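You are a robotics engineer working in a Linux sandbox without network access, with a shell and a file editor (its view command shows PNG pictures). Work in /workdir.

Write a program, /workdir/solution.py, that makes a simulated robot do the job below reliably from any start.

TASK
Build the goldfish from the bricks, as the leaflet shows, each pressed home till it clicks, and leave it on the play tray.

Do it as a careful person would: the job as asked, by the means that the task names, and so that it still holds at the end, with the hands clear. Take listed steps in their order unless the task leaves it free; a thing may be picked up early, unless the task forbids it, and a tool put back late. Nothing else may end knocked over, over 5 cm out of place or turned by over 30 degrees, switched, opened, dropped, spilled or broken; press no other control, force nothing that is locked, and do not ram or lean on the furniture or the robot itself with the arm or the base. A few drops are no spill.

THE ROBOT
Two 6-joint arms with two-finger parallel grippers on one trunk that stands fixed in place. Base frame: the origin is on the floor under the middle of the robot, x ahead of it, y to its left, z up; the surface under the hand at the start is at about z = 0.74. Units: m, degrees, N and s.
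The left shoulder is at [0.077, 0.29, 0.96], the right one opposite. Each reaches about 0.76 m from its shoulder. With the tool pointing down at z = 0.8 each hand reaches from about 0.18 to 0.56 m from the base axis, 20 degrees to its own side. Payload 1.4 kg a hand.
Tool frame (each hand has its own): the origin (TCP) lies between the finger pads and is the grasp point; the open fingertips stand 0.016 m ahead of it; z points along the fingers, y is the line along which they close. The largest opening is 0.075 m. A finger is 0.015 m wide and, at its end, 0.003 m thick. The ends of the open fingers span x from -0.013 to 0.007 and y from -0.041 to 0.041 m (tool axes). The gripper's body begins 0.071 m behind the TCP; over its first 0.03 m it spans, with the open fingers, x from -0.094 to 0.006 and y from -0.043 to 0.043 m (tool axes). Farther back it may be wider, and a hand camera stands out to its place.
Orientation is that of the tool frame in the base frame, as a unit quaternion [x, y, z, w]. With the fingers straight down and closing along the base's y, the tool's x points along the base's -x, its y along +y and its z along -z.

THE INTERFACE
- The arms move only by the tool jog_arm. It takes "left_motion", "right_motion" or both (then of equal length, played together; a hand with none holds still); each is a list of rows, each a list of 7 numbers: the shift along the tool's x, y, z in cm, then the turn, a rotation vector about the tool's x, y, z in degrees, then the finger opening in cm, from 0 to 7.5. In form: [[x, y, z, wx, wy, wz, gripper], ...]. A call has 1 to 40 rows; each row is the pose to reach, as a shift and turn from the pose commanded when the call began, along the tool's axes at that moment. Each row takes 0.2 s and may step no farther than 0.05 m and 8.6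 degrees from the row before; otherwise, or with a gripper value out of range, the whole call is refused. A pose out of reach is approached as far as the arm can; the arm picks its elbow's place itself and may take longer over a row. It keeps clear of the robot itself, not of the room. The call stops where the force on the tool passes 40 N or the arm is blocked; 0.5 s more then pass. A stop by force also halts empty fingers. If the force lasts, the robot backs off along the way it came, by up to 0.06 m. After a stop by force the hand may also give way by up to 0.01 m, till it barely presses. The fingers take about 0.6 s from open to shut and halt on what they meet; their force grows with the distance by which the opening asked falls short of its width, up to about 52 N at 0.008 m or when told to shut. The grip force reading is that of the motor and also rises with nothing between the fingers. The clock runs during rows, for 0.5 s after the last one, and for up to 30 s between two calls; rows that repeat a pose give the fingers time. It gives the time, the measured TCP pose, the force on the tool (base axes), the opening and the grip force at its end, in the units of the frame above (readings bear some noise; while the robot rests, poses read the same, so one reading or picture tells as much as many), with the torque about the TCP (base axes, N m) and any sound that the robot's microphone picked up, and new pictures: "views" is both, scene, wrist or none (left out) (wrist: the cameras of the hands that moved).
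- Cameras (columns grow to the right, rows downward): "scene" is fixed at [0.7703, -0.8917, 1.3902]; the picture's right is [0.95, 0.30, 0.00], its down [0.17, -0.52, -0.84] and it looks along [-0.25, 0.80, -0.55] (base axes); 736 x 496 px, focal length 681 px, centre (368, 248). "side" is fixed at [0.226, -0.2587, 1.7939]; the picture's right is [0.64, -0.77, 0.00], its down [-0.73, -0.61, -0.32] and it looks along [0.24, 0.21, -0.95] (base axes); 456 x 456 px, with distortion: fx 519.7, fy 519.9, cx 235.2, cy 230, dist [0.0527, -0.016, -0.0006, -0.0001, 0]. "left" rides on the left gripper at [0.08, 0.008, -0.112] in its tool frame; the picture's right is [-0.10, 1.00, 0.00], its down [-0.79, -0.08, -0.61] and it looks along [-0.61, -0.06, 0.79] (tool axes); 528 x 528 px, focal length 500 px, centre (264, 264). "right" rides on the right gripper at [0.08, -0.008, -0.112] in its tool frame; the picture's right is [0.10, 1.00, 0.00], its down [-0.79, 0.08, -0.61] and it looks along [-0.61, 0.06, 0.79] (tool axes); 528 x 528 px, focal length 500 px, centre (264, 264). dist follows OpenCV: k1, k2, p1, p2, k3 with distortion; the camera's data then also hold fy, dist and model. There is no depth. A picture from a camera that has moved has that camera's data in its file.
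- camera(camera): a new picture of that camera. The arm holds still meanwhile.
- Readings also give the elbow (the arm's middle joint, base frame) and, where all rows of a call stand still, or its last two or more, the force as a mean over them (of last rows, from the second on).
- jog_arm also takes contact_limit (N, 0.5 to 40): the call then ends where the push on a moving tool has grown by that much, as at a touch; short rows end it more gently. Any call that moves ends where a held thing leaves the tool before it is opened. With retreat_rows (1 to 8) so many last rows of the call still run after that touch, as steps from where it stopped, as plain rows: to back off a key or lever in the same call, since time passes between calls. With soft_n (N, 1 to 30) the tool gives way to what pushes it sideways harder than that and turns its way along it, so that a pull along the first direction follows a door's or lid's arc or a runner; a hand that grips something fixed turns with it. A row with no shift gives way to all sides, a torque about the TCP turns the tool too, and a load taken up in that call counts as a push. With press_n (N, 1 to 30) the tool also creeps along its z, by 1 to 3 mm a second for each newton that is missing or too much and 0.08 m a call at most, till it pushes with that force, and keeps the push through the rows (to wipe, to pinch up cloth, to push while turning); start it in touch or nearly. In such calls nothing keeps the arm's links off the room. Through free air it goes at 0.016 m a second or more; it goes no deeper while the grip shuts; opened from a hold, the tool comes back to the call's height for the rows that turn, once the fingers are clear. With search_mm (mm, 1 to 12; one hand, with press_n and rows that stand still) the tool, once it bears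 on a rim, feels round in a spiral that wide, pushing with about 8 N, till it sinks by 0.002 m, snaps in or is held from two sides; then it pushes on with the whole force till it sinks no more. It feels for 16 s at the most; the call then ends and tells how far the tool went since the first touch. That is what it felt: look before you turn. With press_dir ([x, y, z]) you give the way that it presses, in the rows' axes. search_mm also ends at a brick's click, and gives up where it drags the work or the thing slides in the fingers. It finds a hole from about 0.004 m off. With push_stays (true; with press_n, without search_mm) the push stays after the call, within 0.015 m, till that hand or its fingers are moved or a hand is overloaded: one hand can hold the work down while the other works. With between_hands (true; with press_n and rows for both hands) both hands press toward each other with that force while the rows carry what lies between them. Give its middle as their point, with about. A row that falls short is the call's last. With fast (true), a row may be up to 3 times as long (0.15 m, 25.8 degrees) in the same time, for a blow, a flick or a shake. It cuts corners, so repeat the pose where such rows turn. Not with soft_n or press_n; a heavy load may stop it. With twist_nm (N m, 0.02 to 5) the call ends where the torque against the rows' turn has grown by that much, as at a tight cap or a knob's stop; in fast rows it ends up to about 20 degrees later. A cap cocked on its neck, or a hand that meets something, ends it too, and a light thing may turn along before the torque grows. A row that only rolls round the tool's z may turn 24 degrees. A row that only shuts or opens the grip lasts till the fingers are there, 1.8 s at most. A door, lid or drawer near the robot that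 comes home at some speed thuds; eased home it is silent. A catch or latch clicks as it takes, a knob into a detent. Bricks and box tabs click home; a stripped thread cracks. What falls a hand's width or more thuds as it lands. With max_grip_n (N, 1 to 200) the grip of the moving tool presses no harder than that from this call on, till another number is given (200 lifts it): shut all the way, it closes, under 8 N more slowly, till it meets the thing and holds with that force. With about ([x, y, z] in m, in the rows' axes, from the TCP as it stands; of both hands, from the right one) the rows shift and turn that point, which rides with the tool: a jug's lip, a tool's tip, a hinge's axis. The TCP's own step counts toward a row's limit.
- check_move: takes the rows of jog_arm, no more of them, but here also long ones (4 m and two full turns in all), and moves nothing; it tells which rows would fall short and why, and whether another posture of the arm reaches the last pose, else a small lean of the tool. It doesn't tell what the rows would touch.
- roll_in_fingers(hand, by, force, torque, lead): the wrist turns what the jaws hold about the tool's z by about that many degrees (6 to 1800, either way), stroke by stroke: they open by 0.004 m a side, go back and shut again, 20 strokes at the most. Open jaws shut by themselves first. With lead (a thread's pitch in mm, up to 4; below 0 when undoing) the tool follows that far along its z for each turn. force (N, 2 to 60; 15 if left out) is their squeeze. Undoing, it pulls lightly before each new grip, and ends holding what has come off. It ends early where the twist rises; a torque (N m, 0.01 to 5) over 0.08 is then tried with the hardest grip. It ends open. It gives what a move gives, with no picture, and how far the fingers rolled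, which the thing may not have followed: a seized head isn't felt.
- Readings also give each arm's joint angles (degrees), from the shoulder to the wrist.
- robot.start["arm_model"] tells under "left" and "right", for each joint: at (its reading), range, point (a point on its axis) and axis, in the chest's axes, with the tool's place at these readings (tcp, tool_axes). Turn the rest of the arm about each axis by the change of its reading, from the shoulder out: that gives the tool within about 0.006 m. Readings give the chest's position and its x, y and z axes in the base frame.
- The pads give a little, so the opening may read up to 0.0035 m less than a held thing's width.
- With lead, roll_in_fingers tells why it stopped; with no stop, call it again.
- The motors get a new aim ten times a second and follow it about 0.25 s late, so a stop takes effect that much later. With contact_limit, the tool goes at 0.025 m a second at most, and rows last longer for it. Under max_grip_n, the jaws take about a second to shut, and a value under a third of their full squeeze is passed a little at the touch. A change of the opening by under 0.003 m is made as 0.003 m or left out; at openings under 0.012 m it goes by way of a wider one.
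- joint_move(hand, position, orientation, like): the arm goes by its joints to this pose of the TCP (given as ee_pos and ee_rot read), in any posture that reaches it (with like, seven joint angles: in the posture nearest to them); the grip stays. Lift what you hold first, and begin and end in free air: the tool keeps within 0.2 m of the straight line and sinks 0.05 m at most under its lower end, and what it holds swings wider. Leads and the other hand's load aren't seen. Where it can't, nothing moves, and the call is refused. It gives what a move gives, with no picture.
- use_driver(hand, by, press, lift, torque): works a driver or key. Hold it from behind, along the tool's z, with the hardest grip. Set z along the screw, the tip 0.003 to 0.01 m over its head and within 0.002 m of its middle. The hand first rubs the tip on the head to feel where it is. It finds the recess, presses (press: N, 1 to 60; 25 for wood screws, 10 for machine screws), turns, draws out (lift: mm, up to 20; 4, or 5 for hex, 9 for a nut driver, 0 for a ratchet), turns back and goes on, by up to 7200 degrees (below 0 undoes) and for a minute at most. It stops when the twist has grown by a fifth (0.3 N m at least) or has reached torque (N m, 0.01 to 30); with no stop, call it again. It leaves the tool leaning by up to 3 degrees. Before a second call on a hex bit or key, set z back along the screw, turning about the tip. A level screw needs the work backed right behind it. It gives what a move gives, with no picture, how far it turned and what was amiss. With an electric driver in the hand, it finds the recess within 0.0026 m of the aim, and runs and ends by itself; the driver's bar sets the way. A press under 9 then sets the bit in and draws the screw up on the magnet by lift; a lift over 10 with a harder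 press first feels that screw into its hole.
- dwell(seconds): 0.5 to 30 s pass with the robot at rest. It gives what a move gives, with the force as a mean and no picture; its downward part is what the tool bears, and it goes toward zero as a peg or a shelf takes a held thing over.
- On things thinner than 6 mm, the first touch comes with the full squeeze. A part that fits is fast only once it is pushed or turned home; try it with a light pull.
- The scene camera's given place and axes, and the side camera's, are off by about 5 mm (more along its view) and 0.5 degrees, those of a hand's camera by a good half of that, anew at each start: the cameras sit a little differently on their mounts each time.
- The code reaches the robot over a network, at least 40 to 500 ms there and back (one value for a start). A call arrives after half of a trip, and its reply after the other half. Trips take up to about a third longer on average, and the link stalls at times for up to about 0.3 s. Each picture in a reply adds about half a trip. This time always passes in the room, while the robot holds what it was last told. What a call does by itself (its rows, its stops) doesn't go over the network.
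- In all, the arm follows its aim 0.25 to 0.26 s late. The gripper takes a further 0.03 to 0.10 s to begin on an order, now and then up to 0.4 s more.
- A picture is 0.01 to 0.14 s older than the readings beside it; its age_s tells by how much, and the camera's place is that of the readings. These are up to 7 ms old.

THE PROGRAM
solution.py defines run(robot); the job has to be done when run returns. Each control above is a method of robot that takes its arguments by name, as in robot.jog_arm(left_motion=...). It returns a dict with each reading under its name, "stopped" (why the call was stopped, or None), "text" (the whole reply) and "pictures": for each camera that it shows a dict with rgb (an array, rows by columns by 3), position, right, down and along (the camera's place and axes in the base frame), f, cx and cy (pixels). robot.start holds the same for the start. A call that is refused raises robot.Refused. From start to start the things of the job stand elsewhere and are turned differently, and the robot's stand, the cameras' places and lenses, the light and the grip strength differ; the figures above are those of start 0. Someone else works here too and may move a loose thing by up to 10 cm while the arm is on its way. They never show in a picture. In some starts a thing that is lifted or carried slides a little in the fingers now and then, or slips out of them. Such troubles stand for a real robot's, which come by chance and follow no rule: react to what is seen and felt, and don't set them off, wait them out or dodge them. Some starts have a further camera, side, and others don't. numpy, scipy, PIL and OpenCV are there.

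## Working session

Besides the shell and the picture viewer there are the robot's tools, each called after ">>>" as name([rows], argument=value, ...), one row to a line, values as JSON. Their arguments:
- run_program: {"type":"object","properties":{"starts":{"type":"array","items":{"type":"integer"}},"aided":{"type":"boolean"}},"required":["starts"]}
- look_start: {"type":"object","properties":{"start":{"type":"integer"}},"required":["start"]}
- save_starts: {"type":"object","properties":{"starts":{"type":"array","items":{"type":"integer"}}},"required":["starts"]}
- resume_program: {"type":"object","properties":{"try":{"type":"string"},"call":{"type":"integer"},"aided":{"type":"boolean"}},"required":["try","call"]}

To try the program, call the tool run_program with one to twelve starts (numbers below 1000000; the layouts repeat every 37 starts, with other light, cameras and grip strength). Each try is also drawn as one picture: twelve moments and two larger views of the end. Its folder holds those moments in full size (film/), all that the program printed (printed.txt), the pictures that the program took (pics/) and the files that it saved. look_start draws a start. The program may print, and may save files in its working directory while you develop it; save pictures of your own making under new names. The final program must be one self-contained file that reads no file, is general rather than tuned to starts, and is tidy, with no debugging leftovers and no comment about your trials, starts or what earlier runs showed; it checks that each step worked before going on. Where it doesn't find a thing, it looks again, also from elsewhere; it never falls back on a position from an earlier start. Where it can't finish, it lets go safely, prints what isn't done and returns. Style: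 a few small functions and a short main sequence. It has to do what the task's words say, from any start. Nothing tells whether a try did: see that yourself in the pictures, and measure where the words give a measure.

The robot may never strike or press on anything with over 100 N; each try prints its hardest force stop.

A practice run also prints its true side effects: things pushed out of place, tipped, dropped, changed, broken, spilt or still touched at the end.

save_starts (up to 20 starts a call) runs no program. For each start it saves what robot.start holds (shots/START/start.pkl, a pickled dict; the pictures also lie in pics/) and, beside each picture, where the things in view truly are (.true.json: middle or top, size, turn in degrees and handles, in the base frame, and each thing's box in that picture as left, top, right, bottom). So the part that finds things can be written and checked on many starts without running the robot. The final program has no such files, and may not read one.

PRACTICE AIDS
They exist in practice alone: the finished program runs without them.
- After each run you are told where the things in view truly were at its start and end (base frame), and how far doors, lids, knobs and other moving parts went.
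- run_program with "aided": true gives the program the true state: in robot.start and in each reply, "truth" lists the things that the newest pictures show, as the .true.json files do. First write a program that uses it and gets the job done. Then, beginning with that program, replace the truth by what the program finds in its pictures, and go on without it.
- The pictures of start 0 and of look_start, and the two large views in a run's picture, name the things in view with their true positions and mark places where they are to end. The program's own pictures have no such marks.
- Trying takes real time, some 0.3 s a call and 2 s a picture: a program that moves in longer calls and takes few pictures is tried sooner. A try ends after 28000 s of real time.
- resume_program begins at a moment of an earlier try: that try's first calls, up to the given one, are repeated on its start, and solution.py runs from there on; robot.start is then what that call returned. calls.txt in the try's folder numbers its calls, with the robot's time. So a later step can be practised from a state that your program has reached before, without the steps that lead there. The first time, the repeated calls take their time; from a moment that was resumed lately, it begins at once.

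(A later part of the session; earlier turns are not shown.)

>>> run_program(starts=[29])

```text
start 29: the program ran to its end; ended at 621 s after 501 calls; force stops 0; side effects: goldfish is still touched; picture: runs/009_start29/film.png
truly, at the start (base frame, m): play tray top [0.525, 0.013, 0.744], turned -93.0 degrees; blue base plate middle [0.458, 0.015, 0.749], turned 88.0 degrees; light blue two-by-three brick middle [0.612, 0.029, 0.756], turned -94.0 degrees; green round brick middle [0.42, -0.12, 0.756], turned -92.0 degrees; white two-by-four building plate middle [0.502, 0.277, 0.749], turned -90.0 degrees; green round plate middle [0.481, -0.127, 0.749], turned 89.0 degrees; orange two-by-four brick middle [0.562, 0.275, 0.756], turned 88.0 degrees; orange two-by-three brick middle [0.538, -0.198, 0.756], turned 90.0 degrees; yellow two-by-four building plate middle [0.475, -0.206, 0.749], turned 87.0 degrees; orange two-by-three building plate middle [0.616, 0.107, 0.749], turned -94.0 degrees; orange two-by-four building plate middle [0.624, 0.269, 0.749], turned -92.0 degrees; orange two-by-two brick middle [0.417, -0.187, 0.756], turned -96.0 degrees; orange two-by-two sloped brick middle [0.539, -0.131, 0.756], turned -95.0 degrees; red two-by-two sloped brick middle [0.5, 0.2, 0.756], turned 84.0 degrees; white one-by-two brick middle [0.433, 0.3, 0.756], turned -96.0 degrees; black round brick middle [0.429, 0.243, 0.756], turned 89.0 degrees
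truly, at the end (base frame, m): play tray top [0.526, 0.013, 0.744], turned -93.0 degrees; blue base plate middle [0.462, 0.052, 0.749], turned 88.0 degrees; light blue two-by-three brick middle [0.613, 0.029, 0.756], turned -94.0 degrees; green round brick middle [0.421, -0.12, 0.756], turned -92.0 degrees; white two-by-four building plate middle [0.503, 0.277, 0.749], turned -90.0 degrees; green round plate middle [0.208, 0.073, 1.021], turned -174.0 degrees; orange two-by-four brick middle [0.563, 0.275, 0.756], turned 88.0 degrees; orange two-by-three brick middle [0.462, 0.06, 0.763], turned 88.0 degrees; yellow two-by-four building plate middle [0.462, 0.052, 0.775], turned 88.0 degrees; orange two-by-three building plate middle [0.617, 0.107, 0.749], turned -94.0 degrees; orange two-by-four building plate middle [0.626, 0.269, 0.749], turned -92.0 degrees; orange two-by-two brick middle [0.459, 0.0, 0.77], turned -30.0 degrees; orange two-by-two sloped brick middle [0.541, -0.131, 0.756], turned -95.0 degrees; red two-by-two sloped brick middle [0.501, 0.2, 0.756], turned 84.0 degrees; white one-by-two brick middle [0.434, 0.3, 0.756], turned -96.0 degrees; black round brick middle [0.43, 0.243, 0.756], turned 89.0 degrees
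0.03] [0.4, 0.96, 15.69] (['heard: click, click'], None) 413
 offset (1, 1, 0)
  hover False 6 [-3.67  3.88  3.47  0.75 -1.73  0.3 ] (0.3, 0.22)
  hover False 6 [-1.31 -1.76  5.12 -0.52 -3.68 -1.03] (0.31, 0.2)
  hover False 6 [-1.32  0.51  7.04  1.87 -1.87 -0.5 ] (0.31, 0.26)
  hover False 6 [-6.88  1.91  5.56 -2.96 -4.08 -1.79] (0.35, 0.27)
  hover False 6 [-3.67 -3.08 13.02 -0.75 -4.18  0.83] (0.44, 0.23)
  F 2 [  2.42  -8.49  12.08   2.52 -11.53   1.23] (0.54, 0.17) slip [  1.1    1.04  -0.45   5.66 -10.45   0.75] base [-1.14  0.57 -0.24] [-1.84, -1.96, 6.13] ([], None) 452
  F 6 [  3.51 -13.74  10.39   2.23 -21.11   0.94] (0.59, 0.16) slip [ 1.15 -0.01  0.22  0.42 -8.62 -0.44] base [ 1.13 -0.66 -0.01] [-2.2, -3.01, 9.27] ([], None) 453
  F 12 [  7.44 -13.45  10.43   1.54 -25.13   1.11] (0.69, 0.17) slip [ 0.71  0.09 -0.77  0.06 -4.37  0.04] base [ 0.54 -0.19  0.15] [-1.65, -2.23, 16.12] ([], None) 454
  F 20 [  8.38 -14.08   9.71   1.65 -26.85   0.64] (0.67, 0.18) slip [ 0.02  0.01 -0.04  0.06 -1.51 -0.28] base [ 0.53  0.33 -0.03] [-3.85, -4.02, 25.51] ([], None) 455
  F 28 [ 11.   -16.17   8.3    1.79 -27.16   0.43] (0.64, 0.16) slip [ 0.19 -0.09  0.16 -0.45 -1.53 -0.11] base [-1.44  2.5  -0.2 ] [-3.63, -3.06, 30.97] ([], None) 456
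 offset (0, 0, 0)
  hover False 6 [-40.57  32.8   23.56  -2.61  -3.3    4.09] (0.57, 0.14)
  hover False 6 [-60.33  49.62  11.84   1.91   1.71   3.56] (0.56, 0.13)
  hover False 6 [-87.77   3.73  72.46 -18.36  14.48  15.81] (0.72, 0.15)
  hover False 6 [-66.31  60.64  26.13   1.98   5.15   4.09] (0.63, 0.2)
  hover False 6 [-83.71  11.49  77.79 -16.28  15.77  18.31] (0.69, 0.61)
  F 2 [ 58.78 121.42 218.75 -44.41 -41.76  51.65] (0.68, 0.27) slip [-0.1  -0.06 -0.44  0.13  0.31  0.35] base [12.02 -5.05  1.6 ] [1.67, 3.02, 0.17] ([], None) 495
  F 6 [ 48.87 111.34 217.92 -42.42 -46.94  49.29] (0.67, 0.33) slip [-0.04 -0.01  0.01  0.03  0.37 -0.12] base [ 0.1  -6.17 -0.38] [-1.71, -2.77, -0.46] ([], None) 496
  F 12 [ 57.42  98.15 187.42 -42.11 -48.77  47.78] (0.66, 0.37) slip [-0.03 -0.07 -0.08 -0.72  0.08  0.18] base [-5.96  5.25  0.65] [-1.41, -1.9, 0.18] ([], None) 497
  F 20 [ 67.11  92.06 156.91 -40.75 -50.78  47.7 ] (0.68, 0.45) slip [ 0.02 -0.02  0.03 -0.06 -0.02 -0.07] base [-1.64  2.45 -0.01] [-1.75, -3.29, -0.2] ([], None) 498
  F 28 [ 85.11  79.96 134.31 -37.46 -50.41  47.69] (0.67, 0.46) slip [-0.01  0.01  0.06 -0.05  0.01 -0.04] base [0.41 0.86 0.11] [-1.5, -3.08, 0.54] ([], None) 499
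real time 2071.847839832306
```

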